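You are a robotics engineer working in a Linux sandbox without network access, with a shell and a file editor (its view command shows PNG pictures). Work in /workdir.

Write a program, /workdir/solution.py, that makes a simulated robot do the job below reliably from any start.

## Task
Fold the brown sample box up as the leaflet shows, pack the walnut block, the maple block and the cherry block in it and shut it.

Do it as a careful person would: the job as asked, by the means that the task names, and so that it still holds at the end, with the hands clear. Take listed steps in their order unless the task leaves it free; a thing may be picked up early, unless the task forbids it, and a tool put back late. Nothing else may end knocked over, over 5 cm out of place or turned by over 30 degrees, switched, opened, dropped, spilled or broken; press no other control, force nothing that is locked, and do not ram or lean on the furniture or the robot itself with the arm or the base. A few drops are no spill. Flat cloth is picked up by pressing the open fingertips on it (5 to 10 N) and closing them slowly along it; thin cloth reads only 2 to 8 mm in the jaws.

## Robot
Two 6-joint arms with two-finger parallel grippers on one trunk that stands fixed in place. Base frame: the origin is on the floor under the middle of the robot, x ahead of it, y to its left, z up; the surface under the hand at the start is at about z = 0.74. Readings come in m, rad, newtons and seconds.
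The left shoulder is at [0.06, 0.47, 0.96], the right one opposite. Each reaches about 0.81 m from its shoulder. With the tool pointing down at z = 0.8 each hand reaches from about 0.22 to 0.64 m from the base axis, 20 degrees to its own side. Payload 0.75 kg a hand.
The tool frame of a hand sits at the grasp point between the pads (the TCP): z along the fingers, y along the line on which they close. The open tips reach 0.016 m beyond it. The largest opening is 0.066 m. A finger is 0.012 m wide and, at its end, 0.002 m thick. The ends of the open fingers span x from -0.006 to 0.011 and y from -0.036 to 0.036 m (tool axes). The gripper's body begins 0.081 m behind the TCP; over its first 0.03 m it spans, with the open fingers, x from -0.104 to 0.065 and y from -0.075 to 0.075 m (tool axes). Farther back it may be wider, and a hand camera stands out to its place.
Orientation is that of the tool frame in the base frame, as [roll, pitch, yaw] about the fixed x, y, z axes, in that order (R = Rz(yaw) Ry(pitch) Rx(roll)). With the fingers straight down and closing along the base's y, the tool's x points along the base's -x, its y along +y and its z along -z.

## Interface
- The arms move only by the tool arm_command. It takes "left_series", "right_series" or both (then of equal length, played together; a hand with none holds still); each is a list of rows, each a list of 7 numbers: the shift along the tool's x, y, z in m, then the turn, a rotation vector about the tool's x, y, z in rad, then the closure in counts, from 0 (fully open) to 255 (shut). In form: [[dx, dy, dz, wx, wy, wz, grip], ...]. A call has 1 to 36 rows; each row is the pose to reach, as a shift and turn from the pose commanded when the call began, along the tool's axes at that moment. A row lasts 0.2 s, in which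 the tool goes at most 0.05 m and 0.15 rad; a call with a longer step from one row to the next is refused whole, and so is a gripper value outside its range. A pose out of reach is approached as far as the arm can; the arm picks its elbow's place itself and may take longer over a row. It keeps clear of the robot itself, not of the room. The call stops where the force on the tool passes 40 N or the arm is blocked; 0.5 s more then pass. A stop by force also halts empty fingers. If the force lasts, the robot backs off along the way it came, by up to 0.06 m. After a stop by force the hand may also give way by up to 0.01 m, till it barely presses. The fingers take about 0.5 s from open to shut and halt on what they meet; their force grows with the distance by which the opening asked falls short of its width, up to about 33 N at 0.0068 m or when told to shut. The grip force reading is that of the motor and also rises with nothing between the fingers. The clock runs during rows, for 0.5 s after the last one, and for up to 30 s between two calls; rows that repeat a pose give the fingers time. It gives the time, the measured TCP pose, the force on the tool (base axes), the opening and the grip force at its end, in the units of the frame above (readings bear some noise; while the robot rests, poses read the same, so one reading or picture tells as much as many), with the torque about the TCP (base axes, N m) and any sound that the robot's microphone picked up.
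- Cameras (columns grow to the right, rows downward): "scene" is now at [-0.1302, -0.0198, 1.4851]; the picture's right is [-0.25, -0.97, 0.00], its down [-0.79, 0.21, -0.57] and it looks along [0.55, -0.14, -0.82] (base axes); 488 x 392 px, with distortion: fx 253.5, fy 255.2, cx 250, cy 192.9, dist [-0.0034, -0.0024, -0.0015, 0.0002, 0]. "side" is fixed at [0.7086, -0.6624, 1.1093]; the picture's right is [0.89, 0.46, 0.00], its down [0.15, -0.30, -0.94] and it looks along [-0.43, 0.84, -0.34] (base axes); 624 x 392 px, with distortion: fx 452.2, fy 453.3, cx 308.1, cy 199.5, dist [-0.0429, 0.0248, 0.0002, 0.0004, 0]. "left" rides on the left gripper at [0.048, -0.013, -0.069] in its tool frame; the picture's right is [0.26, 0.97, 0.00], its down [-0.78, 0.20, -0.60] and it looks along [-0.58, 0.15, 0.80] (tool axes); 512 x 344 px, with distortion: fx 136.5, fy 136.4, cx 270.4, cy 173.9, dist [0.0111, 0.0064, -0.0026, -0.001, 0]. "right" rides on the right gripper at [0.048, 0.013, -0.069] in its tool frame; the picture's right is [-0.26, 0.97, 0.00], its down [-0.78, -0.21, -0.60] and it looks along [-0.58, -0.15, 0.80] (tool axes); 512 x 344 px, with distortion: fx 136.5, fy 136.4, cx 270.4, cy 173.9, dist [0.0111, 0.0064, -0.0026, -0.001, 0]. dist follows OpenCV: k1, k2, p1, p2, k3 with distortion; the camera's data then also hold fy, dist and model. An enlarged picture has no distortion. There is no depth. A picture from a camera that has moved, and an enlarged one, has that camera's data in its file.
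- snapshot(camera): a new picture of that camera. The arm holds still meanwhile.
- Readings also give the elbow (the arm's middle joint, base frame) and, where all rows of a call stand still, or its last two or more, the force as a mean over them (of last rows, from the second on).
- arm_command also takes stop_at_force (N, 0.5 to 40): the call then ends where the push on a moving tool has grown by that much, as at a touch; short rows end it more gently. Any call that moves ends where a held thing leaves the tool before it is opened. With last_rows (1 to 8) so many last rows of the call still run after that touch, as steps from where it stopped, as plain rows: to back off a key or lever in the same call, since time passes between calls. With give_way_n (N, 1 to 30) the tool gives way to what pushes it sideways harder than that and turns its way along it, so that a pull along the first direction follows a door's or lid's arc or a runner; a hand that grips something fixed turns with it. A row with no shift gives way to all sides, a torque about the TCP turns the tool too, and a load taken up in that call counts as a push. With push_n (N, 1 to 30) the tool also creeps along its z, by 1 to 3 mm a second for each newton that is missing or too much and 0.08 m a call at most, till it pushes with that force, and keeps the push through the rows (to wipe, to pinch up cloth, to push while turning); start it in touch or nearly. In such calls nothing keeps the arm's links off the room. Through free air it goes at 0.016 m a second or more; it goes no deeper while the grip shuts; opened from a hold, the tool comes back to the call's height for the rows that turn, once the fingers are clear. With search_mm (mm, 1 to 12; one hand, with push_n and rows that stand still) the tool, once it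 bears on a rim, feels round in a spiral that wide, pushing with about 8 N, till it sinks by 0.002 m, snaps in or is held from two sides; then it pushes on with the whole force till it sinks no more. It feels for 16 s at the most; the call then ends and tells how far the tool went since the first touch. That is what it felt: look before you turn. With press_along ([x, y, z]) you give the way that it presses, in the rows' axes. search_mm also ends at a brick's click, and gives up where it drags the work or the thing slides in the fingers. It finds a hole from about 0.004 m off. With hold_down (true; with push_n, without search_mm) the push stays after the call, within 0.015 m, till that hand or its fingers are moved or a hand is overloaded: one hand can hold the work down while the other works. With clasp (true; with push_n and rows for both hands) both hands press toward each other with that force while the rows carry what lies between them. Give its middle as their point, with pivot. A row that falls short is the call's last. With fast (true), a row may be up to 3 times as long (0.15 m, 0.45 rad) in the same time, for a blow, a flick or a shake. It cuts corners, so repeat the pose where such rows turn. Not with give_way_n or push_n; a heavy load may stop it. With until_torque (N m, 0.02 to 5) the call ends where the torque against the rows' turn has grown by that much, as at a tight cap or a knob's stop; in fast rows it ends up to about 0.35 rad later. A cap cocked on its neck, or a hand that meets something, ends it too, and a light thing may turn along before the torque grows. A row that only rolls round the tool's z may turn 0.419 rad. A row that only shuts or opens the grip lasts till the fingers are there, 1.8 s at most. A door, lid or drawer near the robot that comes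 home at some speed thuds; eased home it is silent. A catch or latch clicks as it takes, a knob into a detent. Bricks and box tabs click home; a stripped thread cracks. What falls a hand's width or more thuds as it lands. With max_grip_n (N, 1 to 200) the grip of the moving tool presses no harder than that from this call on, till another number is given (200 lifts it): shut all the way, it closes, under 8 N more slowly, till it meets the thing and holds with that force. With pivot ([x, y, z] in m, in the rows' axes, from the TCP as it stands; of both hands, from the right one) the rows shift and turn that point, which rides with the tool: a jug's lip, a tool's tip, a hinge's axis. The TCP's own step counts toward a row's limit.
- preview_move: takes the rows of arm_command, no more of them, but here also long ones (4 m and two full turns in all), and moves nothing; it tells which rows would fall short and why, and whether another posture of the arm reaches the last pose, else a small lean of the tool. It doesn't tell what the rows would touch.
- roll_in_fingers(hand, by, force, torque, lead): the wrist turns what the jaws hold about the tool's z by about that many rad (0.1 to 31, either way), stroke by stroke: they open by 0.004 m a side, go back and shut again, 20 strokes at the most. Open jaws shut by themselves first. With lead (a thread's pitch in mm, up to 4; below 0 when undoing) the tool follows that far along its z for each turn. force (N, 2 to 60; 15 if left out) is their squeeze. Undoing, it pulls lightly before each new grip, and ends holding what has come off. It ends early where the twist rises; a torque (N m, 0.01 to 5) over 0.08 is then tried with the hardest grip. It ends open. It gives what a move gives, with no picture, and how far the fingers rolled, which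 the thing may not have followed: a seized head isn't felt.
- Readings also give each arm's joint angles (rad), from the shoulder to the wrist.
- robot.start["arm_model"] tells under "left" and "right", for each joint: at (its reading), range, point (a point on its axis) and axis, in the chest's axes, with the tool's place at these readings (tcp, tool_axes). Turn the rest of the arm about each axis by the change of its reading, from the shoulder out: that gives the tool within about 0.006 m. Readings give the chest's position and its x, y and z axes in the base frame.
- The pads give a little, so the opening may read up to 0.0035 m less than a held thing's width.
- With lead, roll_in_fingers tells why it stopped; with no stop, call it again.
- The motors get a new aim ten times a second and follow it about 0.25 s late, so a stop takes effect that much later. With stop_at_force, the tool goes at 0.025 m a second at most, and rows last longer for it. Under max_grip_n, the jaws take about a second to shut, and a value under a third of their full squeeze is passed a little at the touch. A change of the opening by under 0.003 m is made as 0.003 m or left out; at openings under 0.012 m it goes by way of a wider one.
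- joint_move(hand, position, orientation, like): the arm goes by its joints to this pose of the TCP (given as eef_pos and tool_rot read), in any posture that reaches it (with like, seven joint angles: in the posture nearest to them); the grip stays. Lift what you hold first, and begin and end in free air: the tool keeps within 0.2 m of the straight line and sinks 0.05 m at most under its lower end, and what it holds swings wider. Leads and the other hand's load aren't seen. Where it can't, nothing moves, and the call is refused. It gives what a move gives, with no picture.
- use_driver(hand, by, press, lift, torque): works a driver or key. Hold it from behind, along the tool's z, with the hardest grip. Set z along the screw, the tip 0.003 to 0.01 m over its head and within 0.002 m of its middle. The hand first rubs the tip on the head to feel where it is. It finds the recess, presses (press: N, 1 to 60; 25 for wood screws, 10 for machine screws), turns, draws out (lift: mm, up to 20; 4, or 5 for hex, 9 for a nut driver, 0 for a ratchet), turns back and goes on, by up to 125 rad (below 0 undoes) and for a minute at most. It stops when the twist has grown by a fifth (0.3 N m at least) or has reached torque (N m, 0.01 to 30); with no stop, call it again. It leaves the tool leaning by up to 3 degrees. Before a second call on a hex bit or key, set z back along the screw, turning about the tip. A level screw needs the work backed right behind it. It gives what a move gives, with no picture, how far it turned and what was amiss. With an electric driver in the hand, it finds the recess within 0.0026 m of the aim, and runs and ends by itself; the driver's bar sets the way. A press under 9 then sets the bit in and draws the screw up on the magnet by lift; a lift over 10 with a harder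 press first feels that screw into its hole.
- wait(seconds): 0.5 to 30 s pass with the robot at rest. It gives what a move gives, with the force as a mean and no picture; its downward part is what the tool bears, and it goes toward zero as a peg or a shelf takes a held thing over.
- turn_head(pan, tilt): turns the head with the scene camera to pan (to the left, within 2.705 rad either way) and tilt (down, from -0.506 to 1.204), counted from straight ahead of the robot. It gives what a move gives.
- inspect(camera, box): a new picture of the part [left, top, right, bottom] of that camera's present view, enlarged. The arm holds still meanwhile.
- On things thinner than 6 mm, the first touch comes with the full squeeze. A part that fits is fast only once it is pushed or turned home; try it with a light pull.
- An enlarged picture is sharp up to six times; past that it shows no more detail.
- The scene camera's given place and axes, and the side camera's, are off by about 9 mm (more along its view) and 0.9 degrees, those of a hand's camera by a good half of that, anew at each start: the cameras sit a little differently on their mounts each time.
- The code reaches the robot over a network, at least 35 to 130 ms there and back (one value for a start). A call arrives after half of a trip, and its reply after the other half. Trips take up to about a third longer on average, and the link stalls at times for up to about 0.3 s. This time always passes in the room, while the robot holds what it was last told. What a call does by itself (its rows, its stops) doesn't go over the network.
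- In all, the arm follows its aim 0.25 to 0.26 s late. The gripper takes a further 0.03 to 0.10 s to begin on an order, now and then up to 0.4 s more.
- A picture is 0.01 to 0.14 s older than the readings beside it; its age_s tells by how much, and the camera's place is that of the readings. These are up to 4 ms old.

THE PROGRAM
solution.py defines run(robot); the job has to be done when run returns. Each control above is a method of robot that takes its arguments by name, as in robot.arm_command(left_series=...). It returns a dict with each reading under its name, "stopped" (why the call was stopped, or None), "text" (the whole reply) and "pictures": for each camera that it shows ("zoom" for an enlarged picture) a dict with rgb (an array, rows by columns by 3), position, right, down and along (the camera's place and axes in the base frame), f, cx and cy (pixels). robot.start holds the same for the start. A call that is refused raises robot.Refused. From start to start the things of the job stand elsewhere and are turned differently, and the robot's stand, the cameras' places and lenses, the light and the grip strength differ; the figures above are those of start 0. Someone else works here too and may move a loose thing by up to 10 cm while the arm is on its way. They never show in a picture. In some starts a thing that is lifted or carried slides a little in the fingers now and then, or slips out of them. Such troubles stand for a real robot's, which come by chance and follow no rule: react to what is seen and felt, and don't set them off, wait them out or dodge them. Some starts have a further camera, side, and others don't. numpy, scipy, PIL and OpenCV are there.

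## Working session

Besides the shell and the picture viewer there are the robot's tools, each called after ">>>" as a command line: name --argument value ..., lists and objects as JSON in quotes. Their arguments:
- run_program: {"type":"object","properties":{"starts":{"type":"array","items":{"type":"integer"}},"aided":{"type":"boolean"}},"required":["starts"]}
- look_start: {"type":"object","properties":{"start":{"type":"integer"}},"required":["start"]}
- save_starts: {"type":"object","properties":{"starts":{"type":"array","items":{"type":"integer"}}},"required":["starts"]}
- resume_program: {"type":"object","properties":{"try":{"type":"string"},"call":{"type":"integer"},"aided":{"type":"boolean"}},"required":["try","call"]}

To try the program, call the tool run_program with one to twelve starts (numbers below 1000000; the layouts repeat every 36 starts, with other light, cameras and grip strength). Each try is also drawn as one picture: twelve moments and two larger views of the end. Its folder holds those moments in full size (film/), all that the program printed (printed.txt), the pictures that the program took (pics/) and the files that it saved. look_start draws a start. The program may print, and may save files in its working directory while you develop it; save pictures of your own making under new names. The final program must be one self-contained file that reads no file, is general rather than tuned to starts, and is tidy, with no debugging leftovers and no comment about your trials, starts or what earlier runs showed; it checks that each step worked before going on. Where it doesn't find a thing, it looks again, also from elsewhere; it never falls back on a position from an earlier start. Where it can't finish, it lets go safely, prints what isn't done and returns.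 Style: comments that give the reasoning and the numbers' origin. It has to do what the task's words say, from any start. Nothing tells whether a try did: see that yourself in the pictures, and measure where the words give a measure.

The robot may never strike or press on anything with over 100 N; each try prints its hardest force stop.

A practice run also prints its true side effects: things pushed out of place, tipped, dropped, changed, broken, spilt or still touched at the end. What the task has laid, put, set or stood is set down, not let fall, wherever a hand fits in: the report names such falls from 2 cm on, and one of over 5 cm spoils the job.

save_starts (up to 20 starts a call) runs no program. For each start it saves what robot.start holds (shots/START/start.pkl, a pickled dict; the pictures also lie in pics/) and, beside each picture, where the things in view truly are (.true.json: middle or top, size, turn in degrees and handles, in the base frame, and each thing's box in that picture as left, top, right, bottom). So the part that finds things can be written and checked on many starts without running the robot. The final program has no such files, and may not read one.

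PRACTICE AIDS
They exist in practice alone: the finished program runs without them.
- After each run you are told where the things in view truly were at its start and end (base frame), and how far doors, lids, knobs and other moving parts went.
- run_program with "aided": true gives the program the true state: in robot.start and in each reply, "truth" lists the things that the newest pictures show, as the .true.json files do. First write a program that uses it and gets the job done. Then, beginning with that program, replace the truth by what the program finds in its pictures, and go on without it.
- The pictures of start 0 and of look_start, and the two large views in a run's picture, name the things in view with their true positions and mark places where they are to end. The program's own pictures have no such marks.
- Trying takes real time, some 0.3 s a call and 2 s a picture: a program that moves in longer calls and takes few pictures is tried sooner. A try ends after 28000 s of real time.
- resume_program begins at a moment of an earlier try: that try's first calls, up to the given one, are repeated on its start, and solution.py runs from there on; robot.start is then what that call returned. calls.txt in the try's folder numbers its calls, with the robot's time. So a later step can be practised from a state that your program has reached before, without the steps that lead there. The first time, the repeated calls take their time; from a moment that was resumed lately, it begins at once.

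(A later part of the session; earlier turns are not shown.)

```bash
cd /workdir && sed -n 480,760p src/d_job.py
```

```text
        tips = not self.hemmed_in(name) and self.grips(self.right, self.blocks[name], self.slot(lower))
        if not tips:
            return self.pull(name)
        self.carry(name, self.right, *tips, (self.slot(y) - self.slot(lower))[:3, 3])

    def packing_move(self):
        """The next move toward having all blocks in the box and out of the way of wings and flap, or None."""
        corners = {name: apply(inverse(self.box.place), block.corners()) / MM
                   for name, block in self.blocks.items() if self.in_box(block.place)}
        for name, (_, y, _) in zip(sorted(corners, key=lambda name: -corners[name][:, 1].mean()), SLOTS):
            # The wings lean in to 67 mm from the middle.
            if np.abs(corners[name][:, 0]).max() > 64 or corners[name][:, 1].min() < SLOTS[len(corners) - 1][2]:
                return functools.partial(self.straighten, name, y)
        for name in BLOCKS:
            if name in self.blocks and name not in corners:
                return functools.partial(self.pack_block, name, *SLOTS[len(corners)][:2])
        return None


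class Folder(Carrier):
    """Ways to move the box and to bend its creases."""

    def hold(self, arm, panel, x, y, most=30):
        """Pin a panel to the table. The hand leans out of the other's way, with its big camera behind it."""
        for by in range(most, -1, -5):
            tip = pose(self.box.at(x, y, 5), self.box.place[:3, :3] @ lean(-90 * arm.sign, by, -90 * arm.sign))
            q = arm.joints_for(tip)
            if q is not None and q[4] > 0.5:
                self.press({arm: tip}, 21)
                self.box.base = panel
                return self.check_box()
        raise Trouble(f"the box is out of the {arm.name} hand's reach")

    def poke(self, arm, points):
        """Poses of a shut hand at these points, leaning to its own side as little as reach allows."""
        for by in range(15, 46, 5):
            for tips in self.in_reach(arm, [[pose(p, lean(-90 * arm.sign, by, 90 * arm.sign)) for p in points]]):
                return tips
        return None

    def slide(self, there):
        """Slide the flat blank under two fingertips; each takes the first of its spots in reach."""
        paths = {}
        for arm, rows in ((self.left, (220, 180)), (self.right, (-50, -10))):
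            for spot in itertools.product((0, 30, 60, 100), rows):
                ends = [box.at(*spot, 5) for box in (self.box, there)]
                if arm not in paths and ends[0][0] > 0.26 and self.poke(arm, ends):
                    paths[arm] = self.poke(arm, ends)
        if len(paths) < 2:
            raise Trouble("the blank is out of reach")
        self.press({arm: tips[0] for arm, tips in paths.items()}, 10)
        ways = {arm: tips[1][:3, 3] - tips[0][:3, 3] for arm, tips in paths.items()}
        longest = max(np.linalg.norm(way) for way in ways.values())
        # Card slides on the table with a friction of 0.4.
        self.move({arm: [Point(blend(*paths[arm], s), push=-10 * UP + 4 * unit(ways[arm]), step=1)
                         for s in np.linspace(0, 1, int(longest / 0.006) + 3)] for arm in paths})
        self.box = Box(there.place, self.box.angles)
        self.rise(*self.arms)

    def drag(self, there, wall):
        """Slide the box by a standing wall."""
        arm = self.right if self.box.place[1, 3] + there.place[1, 3] < 0 else self.left
        motion = there.place @ inverse(self.box.place)
        self.pinch(arm, wall, 0, [lambda tip: motion @ tip])
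        self.box = Box(there.place, self.box.angles)
        self.let_go(arm)
        self.rise(arm)

    def settle(self, y, within):
        """Bring the box to lie square, with its floor's middle at this y."""
        there = Box(on_table(WORK_X, y, 0))
        walls = [wall for wall in ("near side", "far side") if self.box.angles[wall] > 60]
        for _ in range(5):
            if self.box.away_from(there) < within:
                return
            self.attempt(lambda: self.drag(there, walls[0]) if walls else self.slide(there))
            self.look()
        raise Trouble("the box could not be brought to the work place")

    def until(self, name, angle, action, y=BLANK_Y, within=0.012, first=None):
        """Repeat an action, with the box at y, till the panel is seen to stay at this angle or over.
        A flat panel gives a finger no hold; `first` bends it a little, and does so again if the action leaves it lying."""
        lying = 2
        for _ in range(7):
            if self.box.angles[name] >= angle:
                return
            self.settle(y, within)
            step = first if first and self.box.angles[name] < lying else action
            self.attempt(step)
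            self.look(*LOOSE.get(name, [name]))
            lying = 2 if step is first else 15
        if self.box.angles[name] < angle:
            raise Trouble(f"the {name} does not stay folded")

    def plan(self, arm, path, least=0):
        """`path(aside)` for the least lean toward the shoulder at which the arm is not stretched out."""
        for stretch in (BENT, 0.5):
            for aside in range(least, 36, 5):
                points = path(aside)
                tips = [point.tip for point in points] + [moved(point.tip, 0.06 * UP) for point in (points[0], points[-1])]
                postures = [arm.joints_for(tip) for tip in tips]
                if all(q is not None and q[2] > stretch and q[4] > 0.25 for q in postures):
                    return points
        raise Trouble(f"the box is out of the {arm.name} hand's reach")

    def stance(self, arm, name, along, back=0, face=1):
        """The frame at a spot on a crease (or `back` mm behind it), and a function that places the hand in it."""
        crease = self.box.crease(name)
        lengthwise = int(abs(crease[0, 0]) > 0.7)
        crease = crease @ pose([-back * MM, along * MM * np.sign(crease[lengthwise, 1]), 0])
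        toward = np.sign((arm.shoulder - crease[:3, 3]) @ crease[:3, 1])
        # The hand's small camera faces the other hand or, with the jaws along the box, the robot.
        facing = np.array([0, face * arm.sign, 0]) if lengthwise else np.array([-1, 0, 0])
        flip = np.sign(across(crease, 0, 0, 0)[:3, 0] @ facing)
        return crease, lambda u, z, width, tilt, aside: across(crease, u, z, width, tilt, aside * toward, flip)

    def push_over(self, arm, name, along, depth, start, peak, stay=0, back=0, grip=7):
        """Take a panel from `start` to `peak` degrees with the outer finger, and let it spring back.
        No finger gets under a low edge, so the jaw presses on it and lifts it by friction till it is steep."""
        crease, hand = self.stance(arm, name, along, back)
        out, force, lever = crease[:3, 0], 1.6 * grip, depth - 14
        low = min(depth * cos_sin(start)[1], 14)

        def point(angle, aside):
            c, s = cos_sin(angle)
            late = 1 if start > 35 else np.clip((angle - 45) / 25, 0, 1)
            under = low + (14 - low) * late
            u, z = (depth * c - 0.14 * under, depth * s - under) if angle < 82 else (lever * c, lever * s)
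            bend = CREASE_TORQUE * min((angle - start) / 14, 1) / ((depth if angle < 82 else lever) * MM)
            push = late * bend * (c * UP - s * out) + (1 - late) * ((bend - force * s) / max(c, 0.3) * UP - force * out)
            return Point(hand(u + 1.5 * s, z - 1.5 * c, 56 - 12 * late, 8, aside), push=push, step=0.008)

        angles = np.linspace(start, peak, int(np.radians(peak - start) * depth / 5) + 2)
        first, *arc = self.plan(arm, lambda aside: [point(angle, aside) for angle in angles])
        beside = moved(first.tip, out * (0.006 if start > 35 else 0))
        touch = -4 * UP * (low < 14)
        self.travel({arm: beside}, OPEN)
        self.move({arm: [Point(moved(beside, 0.006 * UP), step=0.012), Point(beside, push=touch, step=0.003)]})
        self.move({arm: [Point(beside, 0.056, 0.3 * first.push + touch, dwell=1),
                         Point(first.tip, 0.044, first.push + touch, dwell=3)]}, max_grip_n=grip)
        self.move({arm: arc})
        if stay:
            # A crease that is held bent for half a minute stays up to 12 degrees farther over.
            self.robot.wait(seconds=stay)
        self.move({arm: [Point(p.tip, step=0.01) for p, angle in zip(arc, angles[1:]) if angle > set_after(peak)][::-2]})
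        self.move({arm: [Point(moved(arm.tip(arm.planned), 0.005 * out), OPEN, dwell=1)]}, max_grip_n=200)
        self.rise(arm)

    def sweep(self, name, arm, spot, along, peak, stay=0, depth=None):
        """Fold a panel that stands off the table, while the other hand pins its parent."""
        self.hold(self.other(arm), PANELS[name][0], *spot)
        self.push_over(arm, name, along, depth or DEPTH[name], max(self.box.angles[name], 6), peak, stay)
        self.rise(self.other(arm))

    def pinch(self, arm, wall, along, motions, least=0, face=-1, push=0):
        """Take a standing wall by its faces and move it as `motions` (functions of the hand's pose) say."""
        angle, reach = self.box.angles[wall], DEPTH[wall] - 22
        c, s = cos_sin(angle)
        hand = self.stance(arm, wall, along, face=face)[1]

        def path(aside):
            tip = hand(reach * c - 3.4 * (wall == "front wall"), reach * s - 2, 0, 90 - angle, aside)
            return [Point(tip, step=0.012)] + [Point(motion(tip), push=-push * UP, step=0.012) for motion in motions]

        first, *rest_of_path = self.plan(arm, path, least)
        self.approach({arm: first.tip}, 0.034)
        self.move({arm: [first]})
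        self.move({arm: [Point(first.tip, 0.0, dwell=4)]}, max_grip_n=25)
        if not EMPTY < arm.width < 0.012:
            raise Setback(f"the {wall} is not in the fingers")
        self.move({arm: rest_of_path})

    def let_go(self, arm):
        tip = arm.tip(arm.planned)
        self.move({arm: [Point(tip, dwell=1), Point(tip, 0.034, dwell=1), Point(tip @ pose([0, 0, -0.035]), step=0.012)]},
                  max_grip_n=200)

    def tip_over(self, name, spot, arm, wall, along, by=42, follow=1.0):
        """First bend of a flat panel: one hand pins it, while the other raises the box by a wall."""
        self.hold(self.other(arm), name, *spot, 25)
        crease = self.box.crease(name)

        def tipped(angle, tip):
            return pose((turn(crease, -angle) @ tip)[:3, 3], (turn(crease, -follow * angle) @ tip)[:3, :3])

        angles = np.r_[np.linspace(0, by, 8)[1:], np.linspace(by, set_after(by), 5)[1:]]
        self.pinch(arm, wall, along, [functools.partial(tipped, angle) for angle in angles])
        self.let_go(arm)
        self.rise(*self.arms)


class Job(Folder):
    """The leaflet's steps. Card springs back by nearly half, so each panel is bent well past its place."""

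    def lever_up(self):
        """First bend of the far side: it is pinned, and the rest of the blank is raised by the opposite edge."""
        self.hold(self.right, "far side", 97, 30, 15)
        self.push_over(self.left, "near side", 30, 163 + DEPTH["near side"], 0, 45, back=163)
        self.rise(self.right)

    def far_side(self):
        self.until("far side", 79, lambda: self.sweep("far side", self.right, (-15, 35), -45, 166, 30), first=self.lever_up)

    def near_side(self):
        self.until("near side", 79, lambda: self.sweep("near side", self.right, (22, 35), -45, 160, 30),
                   first=lambda: self.tip_over("near side", (-97, 55), self.right, "far side", -25))

    def swing_ear(self, name, arm, peak=163):
        """Push an ear round its upright crease with shut fingers that reach 15 mm under its top edge.
        The other hand holds its side wall, which would else lean in and wedge the ear's foot on the card."""
        wall, holder = PANELS[name][0], self.other(arm)
        # Held at 86 degrees, the wall keeps the ear's end 4 mm higher than an upright one would.
        lean_out = turn(self.box.crease(wall), min(86 - self.box.angles[wall], 0))
        self.pinch(holder, wall, 38 * arm.sign, [lambda tip: lean_out @ tip], 30, 1, 8)
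        self.box.angles[wall] = min(self.box.angles[wall], 86)
        self.check_box()
        crease = moved(self.box.crease(name), self.box.panel(wall)[:3, 0] * 0.02)
        start = self.box.angles[name]

        def point(angle, clear, aside):
            R = self.box.place[:3, :3] @ lean(-90 * arm.sign, aside, -90 * arm.sign)
            ear = crease @ pose(R=rot_y(-np.radians(angle)))
            # There the shut fingers are 22 mm wide and 15 mm thick.
            half = np.abs(ear[:3, 2] @ R[:, :2]) @ [11, 7.5] + 1.5
            tip = pose(apply(ear, np.array([33, 0, -half - clear]) * MM), R) @ pose([0, 0, 0.015])
            return Point(tip, push=2.5 * ear[:3, 2] * (clear == 0), step=0.008)

        there, back = np.linspace(start, peak, 17), np.linspace(peak, set_after(peak), 6)[1:]
        path = self.plan(arm, lambda aside: [point(start, 10, aside)] + [point(a, 0, aside) for a in there]
                         + [point(a, 5, aside) for a in back], 25)
        self.travel({arm: path[0].tip}, 0.0)
        self.move({arm: path[:18]})
        self.robot.wait(seconds=3)
        self.move({arm: path[18:]})
        self.rise(arm)
        self.let_go(holder)
        self.rise(holder)

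    def ears(self):
        for end, arm in (("front", self.right), ("back", self.left)):
            for name in (f"near {end} ear", f"far {end} ear"):
                self.until(name, 76, lambda: self.swing_ear(name, arm), TRAY_Y, 0.02)

    def roll_over(self):
        """Push the inner wall over the ears with the inner finger, while the outer one backs the front wall."""
        arm = self.right
        self.hold(self.left, "floor", 0, 50)
        crease, hand = self.stance(arm, "front wall", 45)
        out = crease[:3, 0]

        def point(u, z, width, tilt=0, push=(0, 0, 0), shut=False):
            """A waypoint with the inner finger's end at (u, z) mm from the front wall's crease."""
            c, s = cos_sin(tilt)
            return Point(hand(u + width * c, z - width * s, width, tilt, 0), 0.0 if shut else width * MM, push, step=0.006)

        def behind(wall, fold):
            """The finger behind the inner wall's edge, or on its face once that leans in."""
            (c, s), (C, S) = cos_sin(wall), cos_sin(wall + fold)
            if wall + fold <= 90:
                return point(45 * c + 50 * C + 3.5, 45 * s + 50 * S - 18, 40, 20, 3 * (C * UP - S * out))
            # Close to the narrow wall top, the finger bends its outer crease before its inner one.
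            lever = 32 - 11 * min(fold / 25, 1) * (wall == 90)
            push = (CREASE_TORQUE / MM / lever if wall == 90 else 4) * (C * UP - S * out) - 2 * out
            return point(45 * c + lever * C + 3.5 * S, 45 * s + lever * S - 1.5 * C, 40, 20, push)

        # The finger sets out a little behind where the panels stand, also after an earlier try.
        angles = self.box.angles
        folded = np.clip(angles["wall top"] + angles["inner wall"] - 20, 0, 80)
        up = [behind(wall, folded) for wall in np.linspace(angles["front wall"] - 6, 90, 12)]
        over, down = [behind(90, fold) for fold in np.linspace(folded, 110, 12)[1:]], []
        # The finger works down the wall's face to near its edge, for the longest lever. The tabs meet the floor at 66 degrees.
        for angle in np.linspace(14, 66, 11):
            c, s = cos_sin(angle)
            lever, tilt = min(12 + angle / 1.5, 41), 20 * max(1 - angle / 50, 0)
            inward = 6.8 + lever * c + 1.5 * s
            down.append(point(-inward, 44 - lever * s + 1.5 * c, (inward + 2.5) / cos_sin(tilt)[0], tilt, -(2 + 5 * c) * UP))
        if angles["front wall"] > 78:
            self.travel({arm: down[0].tip}, 0.04)
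        else:
            self.travel({arm: up[0].tip}, 0.04)
            self.move({arm: up + over})
```

```bash
cd /workdir && sed -n 760,990p src/d_job.py; cat src/z_dev.py; cat dev/x1.py dev/x2.py dev/mk.sh
```

```text
            self.move({arm: up + over})
        for _ in range(3):
            self.move({arm: down})
            # Lifting while the jaws shut takes the load off the tabs, which else would jam on the floor.
            self.move({arm: [point(-16, 7, 18, 0, 4 * out, True)] * 2 + [point(-9, 8, 11, 0, 4 * (out + UP), True)] * 4})
            if arm.width > DOUBLE_WALL:
                self.move({arm: [point(-9, 8, 11, 0, 6 * out + lift * UP, True) for lift in (12, 12, -3, -3) * 3]})
            if arm.width < DOUBLE_WALL:
                return self.seat_tabs(point(-8.3, 7, 10, shut=True))
            self.move({arm: [point(-35, 9, 38), point(-37, 25, 40), point(-34, 46, 40, 20)]})
        raise Setback("the inner wall does not go down")

    def seat_tabs(self, squeeze):
        """The tabs are a push fit: the right hand keeps them over their slots, the left presses on the wall's top."""
        self.box.angles.update(dict.fromkeys(("front wall", "wall top", "inner wall"), 90))
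        self.move({self.right: [squeeze] * 6}, max_grip_n=8)
        for y, force in ((-76, 24), (-78, 28), (-74, 30)):
            self.rise(self.left)
            self.glance()
            top = pose(self.box.at(-62, y, 47), self.box.place[:3, :3] @ lean(140, 38, 50))
            self.press({self.left: top}, 10)
            self.move({self.left: [Point(top, push=-force * UP, dwell=3)]})
            self.move({self.right: [squeeze] * 6}, max_grip_n=5)
            if self.body.heard.count("click") >= 2:
                break
        self.move({self.right: [Point(squeeze.tip, 0.03, dwell=2)]}, max_grip_n=200)
        self.rise(*self.arms)

    def front_up(self):
        self.until("front wall", 32, lambda: self.sweep("front wall", self.right, (0, 45), 0, 92, depth=FRONT), TRAY_Y,
                   first=lambda: self.tip_over("front wall", (0, -103), self.left, "near side", 40, 34, 0.5))

    def front_roll(self):
        self.body.heard = ""
        for _ in range(4):
            self.settle(TRAY_Y, 0.012)
            self.attempt(self.roll_over)
            self.look("front wall", "wall top", "inner wall")
            if self.box.angles["front wall"] > 78:
                # Seen edge on, the inner wall does not show. But only hooked over the ears can it keep the front wall up.
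                self.box.angles.update(dict.fromkeys(("front wall", "wall top", "inner wall"), 90))
                if "click" in self.body.heard:
                    return
        raise Trouble("the inner wall's tabs do not click into their slots")

    def hold_front(self):
        self.press({self.right: pose(self.box.at(0, -77, 48), self.box.place[:3, :3] @ lean(-90, 40, 0))}, 18)
        self.check_box()

    def on_lid(self, back, lid, clear=0):
        """A shut finger on the lid's outside when the two creases are at these angles."""
        # As the lid comes down, the finger draws back from its end to leave room for the other hand.
        short = 18 + 1.55 * max(lid - 18, 0)
        panel = Box(self.box.place, {"back wall": back, "lid": lid}).panel("lid")
        # Under a low lid the hand is steeper, to keep its camera off the table.
        R = self.box.place[:3, :3] @ lean(90, np.interp(back, (8, 20), (38, 50)), 90)
        # While the lid is flatter than the finger, its end rides on the finger's side as on a ramp.
        ramp = max(1.5 + short * (panel[:3, 2] @ R[:, 2]) / min(panel[:3, 0] @ R[:, 2], -0.5), 0)
        half = 1.5 + 6 * abs(panel[:3, 2] @ R[:, 0]) + ramp + clear
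        end = DEPTH["lid"] + DEPTH["flap"] * (self.box.angles["flap"] < 20)
        return pose(apply(panel, np.array([end - short, 0, -half]) * MM), R)

    def raise_lid(self, clear):
        """Get a finger behind the lid's end and push it up till the back wall stands against the ears."""
        back, lid = self.box.angles["back wall"], self.box.angles["lid"]
        first = self.on_lid(back, lid, clear)
        outside = first @ pose([0, 0, -0.045])
        self.travel({self.left: outside}, 0.0)
        arc = [self.on_lid(back + s * (91 - back), lid + s * (max(lid, 18) - lid)) for s in np.linspace(0, 1, 12)]
        self.move({self.left: [Point(outside, step=0.015), Point(first, step=0.01)] + [Point(tip, step=0.015) for tip in arc]})

    def back_up(self):
        self.hold_front()
        self.raise_lid(9)
        self.robot.wait(seconds=3)
        self.move({self.left: [Point(self.on_lid(a, 0, 5), step=0.015) for a in np.linspace(90, 38, 7)]
                   + [Point(self.on_lid(38, 0, 5) @ pose([0, 0, -0.045]), step=0.012)]})
        self.box.angles.update({"back wall": set_after(90), "lid": 6})
        self.rise(*self.arms)

    def back_wall(self):
        self.until("back wall", 7, lambda: self.tip_over("back wall", (0, 97), self.right, "front wall", 0, 48, 0.7))
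        self.until("back wall", 33, self.back_up)

    def press_lid_flat(self):
        def on_inside(share, clear=0):
            angles = {name: share * self.box.angles[name] for name in LOOSE["back wall"]}
            spot = apply(Box(self.box.place, angles).panel("lid"), np.array([60, 0, 3.5 + clear]) * MM)
            return pose(spot, self.box.place[:3, :3] @ lean(0, 0, 90))

        self.hold_front()
        self.travel({self.left: on_inside(1, 12)}, 0.0)
        self.move({self.left: [Point(on_inside(1, 12), step=0.015)] + [Point(on_inside(s), step=0.008) for s in np.linspace(1, 0, 10)]
                   + [Point(on_inside(0), push=-10 * UP)]})
        self.robot.wait(seconds=30)
        self.rise(*self.arms)

    def lay_lid_back(self):
        """The lid gives way in the air, so wings and flap can only be creased while the table backs it."""
        for _ in range(4):
            self.settle(BLANK_Y, 0.025)
            self.attempt(self.press_lid_flat)
            self.look(*LOOSE["back wall"])
            if self.box.angles["back wall"] + self.box.angles["lid"] < 8:
                return
        raise Trouble("the lid does not stay down")

    def wings(self):
        """Both get their first bend before either stands up, as a standing one would swing into the pinning hand."""
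        firsts = {"near wing": lambda: self.tip_over("near wing", (-90, 185), self.right, "far side", 45),
                  "far wing": lambda: self.tip_over("far wing", (90, 185), self.right, "near side", 45)}
        for name, first in firsts.items():
            self.until(name, 2, first)
        for name, x in (("near wing", 22), ("far wing", -15)):
            self.until(name, 82, lambda: self.sweep(name, self.left, (x, 165), 27, 160, 6), first=firsts[name])

    def flap(self):
        """The flap is left at about 70 degrees: its spring against the inner wall is all that keeps the lid shut."""
        self.until("flap", 56, lambda: self.sweep("flap", self.left, (-40, 176), 42, 128), -0.125, 0.02,
                   lambda: self.tip_over("flap", (0, 294), self.right, "front wall", 0, 36, 0.7))

    def lift_lid(self, by=62):
        """The flap serves as a handle to raise the lid by, till a finger fits behind it."""
        self.hold_front()
        crease, start = self.box.crease("back wall"), self.box.angles["back wall"]
        # The lid's own crease gives by 15 degrees meanwhile, which is lost on the back wall.
        angles = np.r_[np.linspace(start, by, 8)[1:], np.linspace(by, set_after(by - 15), 5)[1:]] - start
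        self.pinch(self.left, "flap", 0, [functools.partial(np.matmul, turn(crease, angle)) for angle in angles])
        self.let_go(self.left)
        self.box.angles["back wall"] = set_after(by - 15)
        self.rise(*self.arms)

    def lid_up(self):
        self.until("back wall", 9, self.lift_lid, TRAY_Y, 0.015)
        self.until("back wall", 33, self.back_up, TRAY_Y, 0.015)

    def pack(self):
        for _ in range(12):
            self.look()
            self.settle(TRAY_Y, 0.02)
            self.find_blocks()
            move = self.packing_move()
            if not move:
                return self.need_all_blocks()
            self.attempt(move)
        raise Trouble("not all blocks are in the box")

    def astride(self, lid, flap, width=46, lever=25):
        """The right hand astride the lid's end: one fingertip on the lid, the other on the flap's outside."""
        c, s = cos_sin(flap)
        toe = np.array([lever * c + 1.5 * s, 0, lever * s - 1.5 * c])
        slope = np.arcsin((toe[2] + 1.5) / width)
        middle = toe - width / 2 * np.array([np.cos(slope), 0, np.sin(slope)])
        crease = Box(self.box.place, {"back wall": 90, "lid": lid}).crease("flap")
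        return pose(apply(crease, middle * MM), self.box.place[:3, :3] @ lean(-90, np.degrees(slope) + lid - 90, 0))

    def tuck(self):
        """The left hand brings the lid down and then backs the box, while the right one guides the flap in."""
        left, right = self.arms
        self.hold_front()
        rear, start = self.box.place[:3, 1], self.box.angles["flap"]
        self.raise_lid(20)
        self.move({left: [Point(self.on_lid(91, lid), step=0.01)
                          for lid in np.linspace(np.clip(self.box.angles["lid"], 18, 58), 58, 10)]})
        holding, first = right.tip(right.planned), self.astride(68, start - 16)
        over = moved(first, 0.06 * UP)
        self.move({right: [Point(moved(holding, 0.002 * UP), step=0.001), Point(holding @ pose([0, 0, -0.05]), step=0.012),
                           Point(moved(over, -0.06 * rear), 0.046), Point(over), Point(first, step=0.008)]}, max_grip_n=200)
        stop = pose(self.box.at(0, 88, 32), self.box.place[:3, :3] @ lean(90, 35, 90))
        self.move({left: [Point(left.tip(left.planned) @ pose([0, 0, -0.03]), step=0.01), Point(moved(stop, 0.025 * rear + 0.05 * UP)),
                          Point(moved(stop, 0.012 * rear), step=0.012), Point(stop, step=0.004)]})
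        # The flap's edge clears the inner wall from 96 degrees on, and is 8 mm inside with the lid at 79.
        states = [*zip(np.linspace(68, 71, 12), np.linspace(start - 16, 110, 12)), *((lid, 110) for lid in np.linspace(71, 80, 8))]
        pushes = [0.13 * max(flap - start, 0) * rear for _, flap in states]
        self.move({right: [Point(self.astride(*state), push=push, step=1) for state, push in zip(states, pushes)],
                   left: [Point(stop, push=-push, step=1) for push in pushes]})
        # The fingertip on the lid stays where it is while the jaws open. A hand that drew back would take the box along.
        self.move({right: [Point(self.astride(81, 56, 60, 16), 0.06, step=0.002)], left: [Point(stop)]})
        self.move({left: [Point(moved(stop, 0.008 * rear), step=0.002)]})
        self.lid_home()

    def lid_home(self):
        """Press the lid level once its flap is inside. The creases lose part of their spring while it is kept down."""
        # The hand leans so that the inner fingertip is at the shut lid's 48 mm while the outer one still clears the front wall.
        home = pose(self.box.at(0, -56, 50.5), self.box.place[:3, :3] @ lean(90, 6, 0))
        if self.right.tip()[2, 3] > TABLE + 0.15:
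            self.approach({self.right: home}, 0.06)
        self.move({self.right: [Point(moved(home, 0.015 * UP), step=0.005), Point(home, push=-3 * UP, step=0.003, dwell=2)]})
        self.robot.wait(seconds=30)
        self.move({self.right: [Point(moved(home, 0.01 * UP), step=0.002)]})
        self.box.angles.update({"back wall": 90, "lid": 90})
        self.rise(*self.arms)

    def shut(self):
        for _ in range(4):
            self.settle(TRAY_Y, 0.025)
            # A lid that stays within 30 degrees of level is held by its flap; a free one springs back by 60 or more.
            self.attempt(self.lid_home if self.box.lid_ajar() < 30 else self.tuck)
            self.look("back wall", "lid")
            if self.box.lid_ajar() < 4:
                return
        raise Trouble("the lid does not stay shut")


def run(robot):
    job = Job(robot)
    # The wings and the flap are creased while the lid still lies flat on the table, where a hand can pin it.
    steps = [("calibrating", job.begin), ("putting the blocks aside", job.clear_table), ("far side", job.far_side),
             ("near side", job.near_side), ("ears", job.ears), ("front wall", job.front_up), ("inner wall", job.front_roll),
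             ("wings", job.wings), ("flap", job.flap), ("back wall", job.back_wall), ("packing", job.pack), ("shutting", job.shut)]
    setbacks = 0
    while steps:
        try:
            steps[0][1]()
            del steps[0]
        except (Setback, Trouble, robot.Refused) as trouble:
            job.back_off()
            setbacks += 1
            if isinstance(trouble, Trouble) or setbacks > 3:
                print(f"Stopped: {trouble}. Not done: {', '.join(words for words, _ in steps)}.")
                return
            with contextlib.suppress(Setback):
                job.retire(*job.arms)
    print("The box is folded, packed and shut.")


# ---------------------------------------------------------------- dev harness
import pickle, time, os, traceback, copy, sys
np.set_printoptions(precision=3, suppress=True, linewidth=170)
def truth_name(n):
    n=n.replace('brown sample box ','').replace('right','far').replace('left','near').replace('lid wing','wing').replace('lid flap','flap')
    return n
def short(n): return ''.join(w[0] for w in n.replace('wing','Wing').split()) if ' ' in n else n
class Rec:
    def __init__(s,robot):
        s._r=robot; s.start=robot.start; s.Refused=robot.Refused; s.log=[]; s.truth={}; s.n=0; s.base=0; s.tag=''; s.t0=time.time(); s.fresh=set(); s.said={}; s.why=None
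        s._tr(robot.start)
    def _tr(s,r):
        t=r.get('truth')
        if t is None: return
        if isinstance(t,dict): t=t['things']
        s.fresh=set()
        for x in t:
            k=truth_name(x['name']); s.truth[k]=x; s.fresh.add(k)
    def __getattr__(s,k):
        if k.startswith('_'): raise AttributeError(k)
        def f(**a):
            r=getattr(s._r,k)(**a); s.n+=1; s._tr(r)
            keep=dict(r)
            if 'pictures' in keep: keep['pictures']={c:dict(p,rgb=cv2.imencode('.png',p['rgb'])[1]) for c,p in (r['pictures'] or {}).items()}
            s.log.append(dict(call=k,args=a,r=keep,tag=s.tag,why=s.why,n=s.base+s.n,extra=s.extra() if keep.get('pictures') else None))
            ex=[l for l in r['text'].split('\n') if l and k in('arm_command','wait','joint_move') and not l.startswith(('left_','right_','time','chest','head','left joints','right joints','stops so far'))]
            if ex: print('  !',s.base+s.n,s.tag,[x[:160] for x in ex])
            return r
        return f
    def extra(s): return None
    def place(s):
        b=s.truth['brown sample box']; yaw=np.radians(b['yaw'])
        if all(k in s.fresh for k in('front wall','back wall')):
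            d=np.subtract(s.truth['back wall']['pivot'],s.truth['front wall']['pivot']); y2=np.arctan2(-d[0],d[1])
            yaw+=np.clip(0.7*wrap(y2-yaw),-0.009,0.009)
        return on_table(b['centre'][0],b['centre'][1],yaw)
    def angles(s): return {k:s.truth[k]['now'] for k in PANELS if k in s.truth}
    def block(s,n):
        b=s.truth[n+' block']; return on_table(b['centre'][0],b['centre'][1],np.radians(b['yaw']),b['centre'][2]-TABLE)
    def state(s):
        b=s.truth['brown sample box']
        return '%s y%g t%g '%(b['centre'][:2],b['yaw'],b.get('tilt',0))+' '.join('%s%s=%.0f'%(short(k),'' if k in s.fresh else '?',v) for k,v in s.angles().items() if abs(v)>0.6 and abs(v-s.said.get(k,0))>1.5 and not s.said.update({k:v}))
class Aided(Job):
    """real perception; the truth is only printed"""
    G=None; traced=()
    def N(s): return s.robot.base+s.robot.n
    def known(s): return s.G is not None and 'brown sample box' in s.robot.truth
    def begin(s):
        Job.begin(s)
        if s.robot.truth: s.G=s.box.place@inverse(s.robot.place()); print('G',untwist(s.G)*1000)
        print('head',untwist(inverse(s.head.told)@s.head.pose)*1e3,'leaflet',s.leaflet.min(0),'edge %.3f'%s.table_edge)
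    def glance(s,*loose):
        f=sys._getframe(1); caller=f.f_back.f_code.co_name if f.f_code.co_name in('look','check_box') else f.f_code.co_name
        s.robot.why=('look',loose,caller); t=time.process_time(); b=s.box; ok=Job.glance(s,*loose); s.robot.why=None
        txt='    look %d %s %s'%(s.N(),caller,'' if ok else 'NOT FOUND'); show=loose or not ok or caller=='settle' or s.box.away_from(b)>0.006
        if s.known():
            tb=Box(s.G@s.robot.place(),s.robot.angles()); d=s.box.numbers()-tb.numbers(); d[:2]*=1e3; d[2]=np.degrees(wrap(d[2]))
            show=show or np.abs(d[:2]).max()>3 or abs(d[2])>1.5
            txt+=' moved %.0f err %.1f %.1f %.1f '%(s.box.away_from(b)*1e3,*d[:3])+' '.join('%s=%.0f/%.0f'%(short(n),s.box.angles[n],tb.angles[n]) for n,e in zip(CREASES,d[3:]) if n in loose or (abs(e)>7 and n in s.robot.fresh and not('ront' in n and 'ear' in n[-3:] and tb.angles['inner wall']>50) and tb.angles['lid']<60))
        else: txt+=' %s '%s.box.numbers()[:3]+' '.join('%s=%.0f'%(short(n),s.box.angles[n]) for n in loose)
        if show: print(txt,'cpu %.1f'%(time.process_time()-t))
        return ok
    def tblock(s,n): return s.G@s.robot.block(n)
    def berr(s,n,b):
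        if not s.known(): return ''
        D=inverse(s.tblock(n))@b.place; return 'e(%.0f %.0f %.0f %.0f)'%(*D[:3,3]*1e3,np.degrees(wrap(yaw_of(D),np.pi)))
    def find_blocks(s):
        s.robot.why=('blocks',); Job.find_blocks(s); s.robot.why=None
        print('    blocks',s.N(),*['%s %.3f %.3f %.0f %s'%(n[0],*b.place[:2,3],np.degrees(yaw_of(b.place)),s.berr(n,b)) for n,b in s.blocks.items()])
    def block_shift(s,name,arm):
        s.robot.why=('hover',name,arm.name)
        try: r=Job.block_shift(s,name,arm)
        finally: s.robot.why=None
        print('      hover',s.N(),name[0],arm.name[0],s.berr(name,s.blocks[name]),'edge'*(s.blocks[name].size is ON_EDGE)); return r
    def in_fingers(s,name,arm,planned):
        s.robot.why=('held',name,arm.name)
        try: r=Job.in_fingers(s,name,arm,planned)
        finally: s.robot.why=None
        tilt=s.robot.truth.get(name+' block',{}).get('tilt',0)
        if abs(r[1])>0.004 or tilt>3: print('      held',s.N(),name[0],'off %.0f'%(r[1]*1e3),s.berr(name,Block(arm.tip()@planned)),'tilt',tilt)
        return r
    def move(s,paths,**o):
        Job.move(s,paths,**o); f=sys._getframe(1)
        if f.f_code.co_name in s.traced: s.note('%s:%d'%(f.f_code.co_name,f.f_lineno-f.f_code.co_firstlineno),list(paths)[0])
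    def note(s,what,arm,info=(),half=0.16):
        s.zoom(s.box.at(0,65),0.29)
        print('  ',what,s.N(),((apply(inverse(s.box.place),arm.tip()[:3,3]))*1e3).round(1),((arm.tip()-arm.tip(arm.planned))[:3,3]*1e3).round(1),'w%.1f g%.1f'%(arm.width*1e3,s.body.reply[arm.name+'_gripper_force']),arm.force,s.robot.state())
    def mark(s,name):
        n=s.robot.base+s.robot.n
        s.marks[name]=copy.deepcopy(dict(n=n,arms=[a.__dict__ for a in s.arms],truth=s.robot.truth,job=plain({k:v for k,v in s.__dict__.items() if k not in('robot','body','left','right','arms','marks')})))
        print('MARK',name,n,'t %.0f'%s.body.reply['time'])
def plain(x):
    if isinstance(x,(Box,View,Block)): return ('obj',type(x).__name__,x.__dict__)
    if isinstance(x,dict): return {k:plain(v) for k,v in x.items()}
    return x
def unplain(x):
    if isinstance(x,tuple) and len(x)==3 and isinstance(x[0],str) and x[0]=='obj':
        o=object.__new__(globals()[x[1]]); o.__dict__.update({'base':'floor',**x[2]}); return o
    if isinstance(x,dict): return {k:unplain(v) for k,v in x.items()}
    return x
def play(robot,steps,source=None,cls=None,quiet=False):
    """source: (glob of runs, mark): the run whose mark matches the present readings is taken."""
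    import glob
    real=sys.stdout
    if quiet: sys.stdout=open('out.txt','w')
    robot=Rec(robot); job=(cls or Aided)(robot); job.marks={}
    if source:
        best=[]
        for f in glob.glob('/workdir/runs/%s/marks.pkl'%source[0]):
            m=pickle.load(open(f,'rb')).get(source[1])
            if m: best.append((sum(np.abs(a.q-c['q']).sum() for a,c in zip(job.arms,m['arms'])),f,m))
        d,f,m=min(best,key=lambda b:b[0]); print('resumed',f,source[1],round(d,4))
        for a,c in zip(job.arms,m['arms']): a.__dict__.update(c)
        job.body.read(robot.start); job.__dict__.update(unplain(m['job'])); robot.base=m['n']
        for k,v in m['truth'].items(): robot.truth.setdefault(k,v)
    robot.extra=lambda:dict(q=[a.q.copy() for a in job.arms],width=[a.width for a in job.arms],cal=[(a.offsets,a.shift,a.mount) for a in job.arms],G=job.G,head_error=job.head_error,card=dict(job.card),leaflet=job.leaflet,truth=copy.deepcopy(robot.truth),fresh=set(robot.fresh),box=job.box and (job.box.place.copy(),dict(job.box.angles)),blocks={n:(b.place.copy(),b.size) for n,b in job.blocks.items()})
    try:
        for step in steps:
            name=step if isinstance(step,str) else step.__name__
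            robot.tag=name; print('==',name)
            getattr(job,step)() if isinstance(step,str) else step(job)
            job.mark(name)
    except Exception: traceback.print_exc(file=__import__('sys').stdout)
    job.mark('end')
    pickle.dump(job.marks,open('marks.pkl','wb')); pickle.dump(robot.log,open('log.pkl','wb'))
    sys.stdout.flush(); sys.stdout=real
    print('real s',round(time.time()-robot.t0),'calls',robot.n)
ALL=['begin','clear_table','far_side','near_side','ears','front_up','front_roll','back_wall','lay_lid_back','wings','flap','lid_up','pack','shut']
def run(robot):
    play(robot,ALL,quiet=True)
def run(robot):
    if robot.start['time']>1: play(robot,ALL[7:],('046_start*','front_roll'))
    else: play(robot,ALL,quiet=True)
#!/bin/bash
# usage: mk.sh experiment.py
cd /workdir; cat src/a_core.py src/b_box.py src/c_vision.py src/d_job.py src/z_dev.py > dev/lib2.py; cat dev/lib2.py $1 > solution.py; python3 -c "import ast;ast.parse(open('/workdir/solution.py').read())"
```

```bash
cd /workdir; ls runs | tail -30; cat runs/052_start5/printed.txt | head -80; cat dev/ev2.py dev/rp.py dev/sub.py dev/o.sh dev/vis.py
```

```text
043_start7
043_start9
044_start10
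044_start11
044_start2
044_start3
044_start6
044_start7
044_start8
045_start0
045_start1
045_start2
045_start4
045_start5
045_start7
045_start9
046_start10
046_start2
046_start3
046_start5
046_start6
046_start7
046_start8
046_start9
047_start1
048_start5
049_start5
050_start5
051_start5
052_start5
resumed /workdir/runs/046_start5/marks.pkl front_roll 0.0075
== back_wall
    look 371 settle  moved 1 err 0.1 -0.1 -0.6  cpu 0.2
    look 383 until  moved 2 err 0.1 0.2 -0.6 bw=10/11 lid=0/-0 cpu 2.5
    look 395 until  moved 2 err -0.3 0.3 -0.3 bw=43/41 lid=4/5 cpu 2.9
MARK back_wall 395 t 855
== lay_lid_back
    look 405 lay_lid_back  moved 2 err -0.2 0.1 -0.7 bw=-1/2 lid=5/2 cpu 2.6
MARK lay_lid_back 405 t 912
== wings
    look 417 until  moved 2 err -0.6 0.1 -0.1 nW=11/8 cpu 0.7
    look 429 until  moved 1 err -0.7 -0.7 -0.0 wt=96/86 fW=75/8 cpu 0.6
    look 444 until  moved 9 err -0.1 0.3 -0.6 wt=96/86 fW=76/8 nW=93/92 cpu 1.4
    look 459 until  moved 3 err -0.0 0.2 -0.0 wt=96/86 fW=77/8 cpu 0.7
    look 474 until  moved 2 err -0.1 0.4 -0.6 wt=97/86 fW=77/8 cpu 0.6
    look 489 until  moved 2 err -0.1 0.3 -0.5 wt=97/86 fW=77/8 cpu 0.6
    look 504 until  moved 1 err -0.7 0.1 -0.3 wt=96/86 fW=77/8 cpu 0.7
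    look 519 until  moved 1 err -1.2 -0.6 -1.0 wt=97/86 fW=77/8 cpu 0.5
    look 534 until  moved 2 err -0.7 -0.1 -0.2 wt=97/86 fW=78/8 cpu 0.6
    look 549 until  moved 1 err -0.4 -0.6 -0.9 wt=97/86 fW=77/8 cpu 0.5
Traceback (most recent call last):
  File "solution.py", line 2063, in play
    getattr(job,step)() if isinstance(step,str) else step(job)
    ~~~~~~~~~~~~~~~~~^^
  File "solution.py", line 1831, in wings
    self.until(name, 82, lambda: self.sweep(name, self.left, (x, 165), 27, 160, 6), first=firsts[name])
    ~~~~~~~~~~^^^^^^^^^^^^^^^^^^^^^^^^^^^^^^^^^^^^^^^^^^^^^^^^^^^^^^^^^^^^^^^^^^^^^^^^^^^^^^^^^^^^^^^^^
  File "solution.py", line 1529, in until
    raise Trouble(f"the {name} does not stay folded")
<run_path>.Trouble: the far wing does not stay folded
MARK end 549 t 1277
real s 441 calls 187
# replays each logged glance from the logged prior
import sys,os
os.environ['OMP_NUM_THREADS']='1'; os.environ['OPENBLAS_NUM_THREADS']='1'
sys.path.insert(0,'/workdir/dev')
from rp import *
from multiprocessing import Pool
from ev_seq import report
def one(run):
    log,marks,arms=load(run); R=[]; lev=[]
    for e in log:
        if not(e['why'] and e['why'][0]=='look' and e['call']=='inspect' and e['extra']['G'] is not None): continue
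        if len(sys.argv)>2 and e['tag'] not in sys.argv[2].split(','): continue
        job=job_at(log,arms,e); tb=true_box(e); loose=tuple(n for n in e['why'][1] if not(n=='flap' and e['tag']=='shut')); b=job.box
        if e['tag']=='shut': job.box.angles['flap']=67
        t=time.process_time(); ok=job.glance(*loose)
        hands=max(a.tip()[1,3]*-a.sign<0.35 for a in arms)
        if not hands:
            v=overhead(job.zoom(),b.at(40,65),(0.22,0.28),0.0015); lev.append(np.percentile(warmth(v)[v.free>0],25))
        R.append((run,e['n'],e['tag'],e['why'][2]+'H'*int(hands),loose,job.box.numbers(),tb.numbers(),ok,(job.box.away_from(b),tb.away_from(b)),time.process_time()-t))
    print(run,'table level',np.round([min(lev),max(lev)],2) if lev else '')
    return R
if __name__=='__main__':
    runs=[os.path.basename(r) for r in sorted(glob.glob('/workdir/runs/'+sys.argv[1]+'*'))]
    with Pool(2) as p: R=sum(p.map(one,runs,1),[])
    pickle.dump(R,open('/tmp/R.pkl','wb')); report(R)
    for r in R:
        i=[3+CREASES.index(n) for n in r[4]]
        if r[2]=='shut' and r[4] or not r[7] and r[3][:5]!='carry': print(r[0],r[1],r[2],r[3],r[7],((r[5]-r[6])[:3]*[1e3,1e3,57]).round(1),r[5][i].round(),r[6][i].round())
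# replay helpers for runs made with real perception
import sys
sys.path.insert(0,'/workdir/dev')
from vis import *
def job_at(log,arms,e):
    job=object.__new__(Job); x=e['extra']; job.left,job.right=job.arms=arms
    for a,q,w in zip(arms,x['q'],x['width']): a.q,a.width=q,w
    job.box=Box(*x['box']) if x['box'] else None; job.blocks={n:Block(*b) for n,b in x['blocks'].items()}; job.leaflet=x['leaflet']; job.card=x['card']; job.head_error=x['head_error']
    def zoom(*a):
        v=View(pic(e),job.card.get('scene')); v.pose=job.head_error@v.told
        for h in [DECK,job.leaflet]+job.left.hulls()+job.right.hulls(): v.hide(h,4)
        return v
    job.zoom=zoom
    return job
def entry(log,n): return [e for e in log if e['n']==n][0]
def sub(p,pairs):
    s=open(p).read()
    for a,b in pairs:
        assert s.count(a)==1,(p,s.count(a),a)
        s=s.replace(a,b)
    open(p,'w').write(s)
def between(p,a,b,new):
    s=open(p).read(); assert s.count(a)==1,(a,s.count(a)); i=s.index(a); j=s.index(b,i) if b else len(s)
    open(p,'w').write(s[:i]+new+s[j:])
#!/bin/bash
# usage: o.sh RUN from-mark [width]
sed -n "/== $2/,\$p" /workdir/runs/$1/out.txt | grep -v "^  File\|~~\|\^\^\|^    [a-zA-Z_.]*[( ].*(\|^Traceback" | sed 's/ [a-z]*?\?=-\?1\b//g' | cut -c1-${3:-170}
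import sys,glob,time
sys.path.insert(0,'/workdir/dev')
from lg import *
def head_fix(log):
    e=[e for e in log if e['tag']=='begin' and e['call']=='inspect' and e['why']][0]
    B=true_box(e).place; v=View(pic(e)); v.hide(DECK,4)
    X,info,n,share=search_blank(v,inverse(v.pose)@B)
    root=np.linalg.cholesky(np.linalg.inv(0.4*np.linalg.inv(info+np.eye(6))+np.diag([0.0004**2]*3+[0.0004**2]*3))).T
    sp=np.array([.007,.007,.012,.012,.012,.012])
    f=least_squares(lambda x:np.r_[x,root@untwist(X@inverse(B)@v.told@twist(x*sp))],np.zeros(6),method='lm')
    return twist(f.x*sp),n,share,f.x*sp
def view_of(e,fix,arms,blocks=True):
    v=View(pic(e)); v.pose=v.told@fix; v.hide(DECK,3)
    for a,q,w in zip(arms,e['extra']['q'],e['extra']['width']):
        a.q,a.width=q,w
        for h in a.hulls(): v.hide(h,5)
    for n in BLOCKS if blocks else (): v.hide(true_block(e,n).corners(),4)
    return v
def true_block(e,n):
    b=e['extra']['truth'][n+' block']; return Block(e['extra']['G']@on_table(*b['centre'][:2],np.radians(b['yaw']),b['centre'][2]-TABLE))
def loose_of(e):
    l=e['why'][1]
    if not l or e['why'][2]!='until': return ()
    n=l[0]
    if 'side' in n: return (n,n.replace('side','front ear'),n.replace('side','back ear'))
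    return {'inner wall':('front wall','wall top','inner wall'),'back wall':('back wall','lid'),'lid':('back wall','lid','flap')}.get(n,(n,))
def show(m,x):
    v=m.view; P=paint(v,m.shapes(x)); im=np.clip(v.rgb*(200/np.percentile(v.rgb,95)),0,255)*(0.5+0.5*v.free[...,None])
    im=cv2.resize(im.astype(np.uint8),None,fx=2,fy=2,interpolation=cv2.INTER_CUBIC); P2=cv2.resize(P,None,fx=2,fy=2)
    im[cv2.Canny(np.uint8(P2[...,0]>0.5)*255,50,100)>0]=(0,255,0); im[cv2.Canny(np.uint8(P2[...,1]>0.5)*255,50,100)>0]=(0,255,255)
    s=np.dstack([m.seen[...,0]*m.weight[...,0]*0.6,m.seen[...,1]*m.weight[...,1],P[...,1]*0.7])
    return im[::-1,::-1],cv2.resize(np.uint8(255*s),None,fx=2,fy=2)[::-1,::-1]
```

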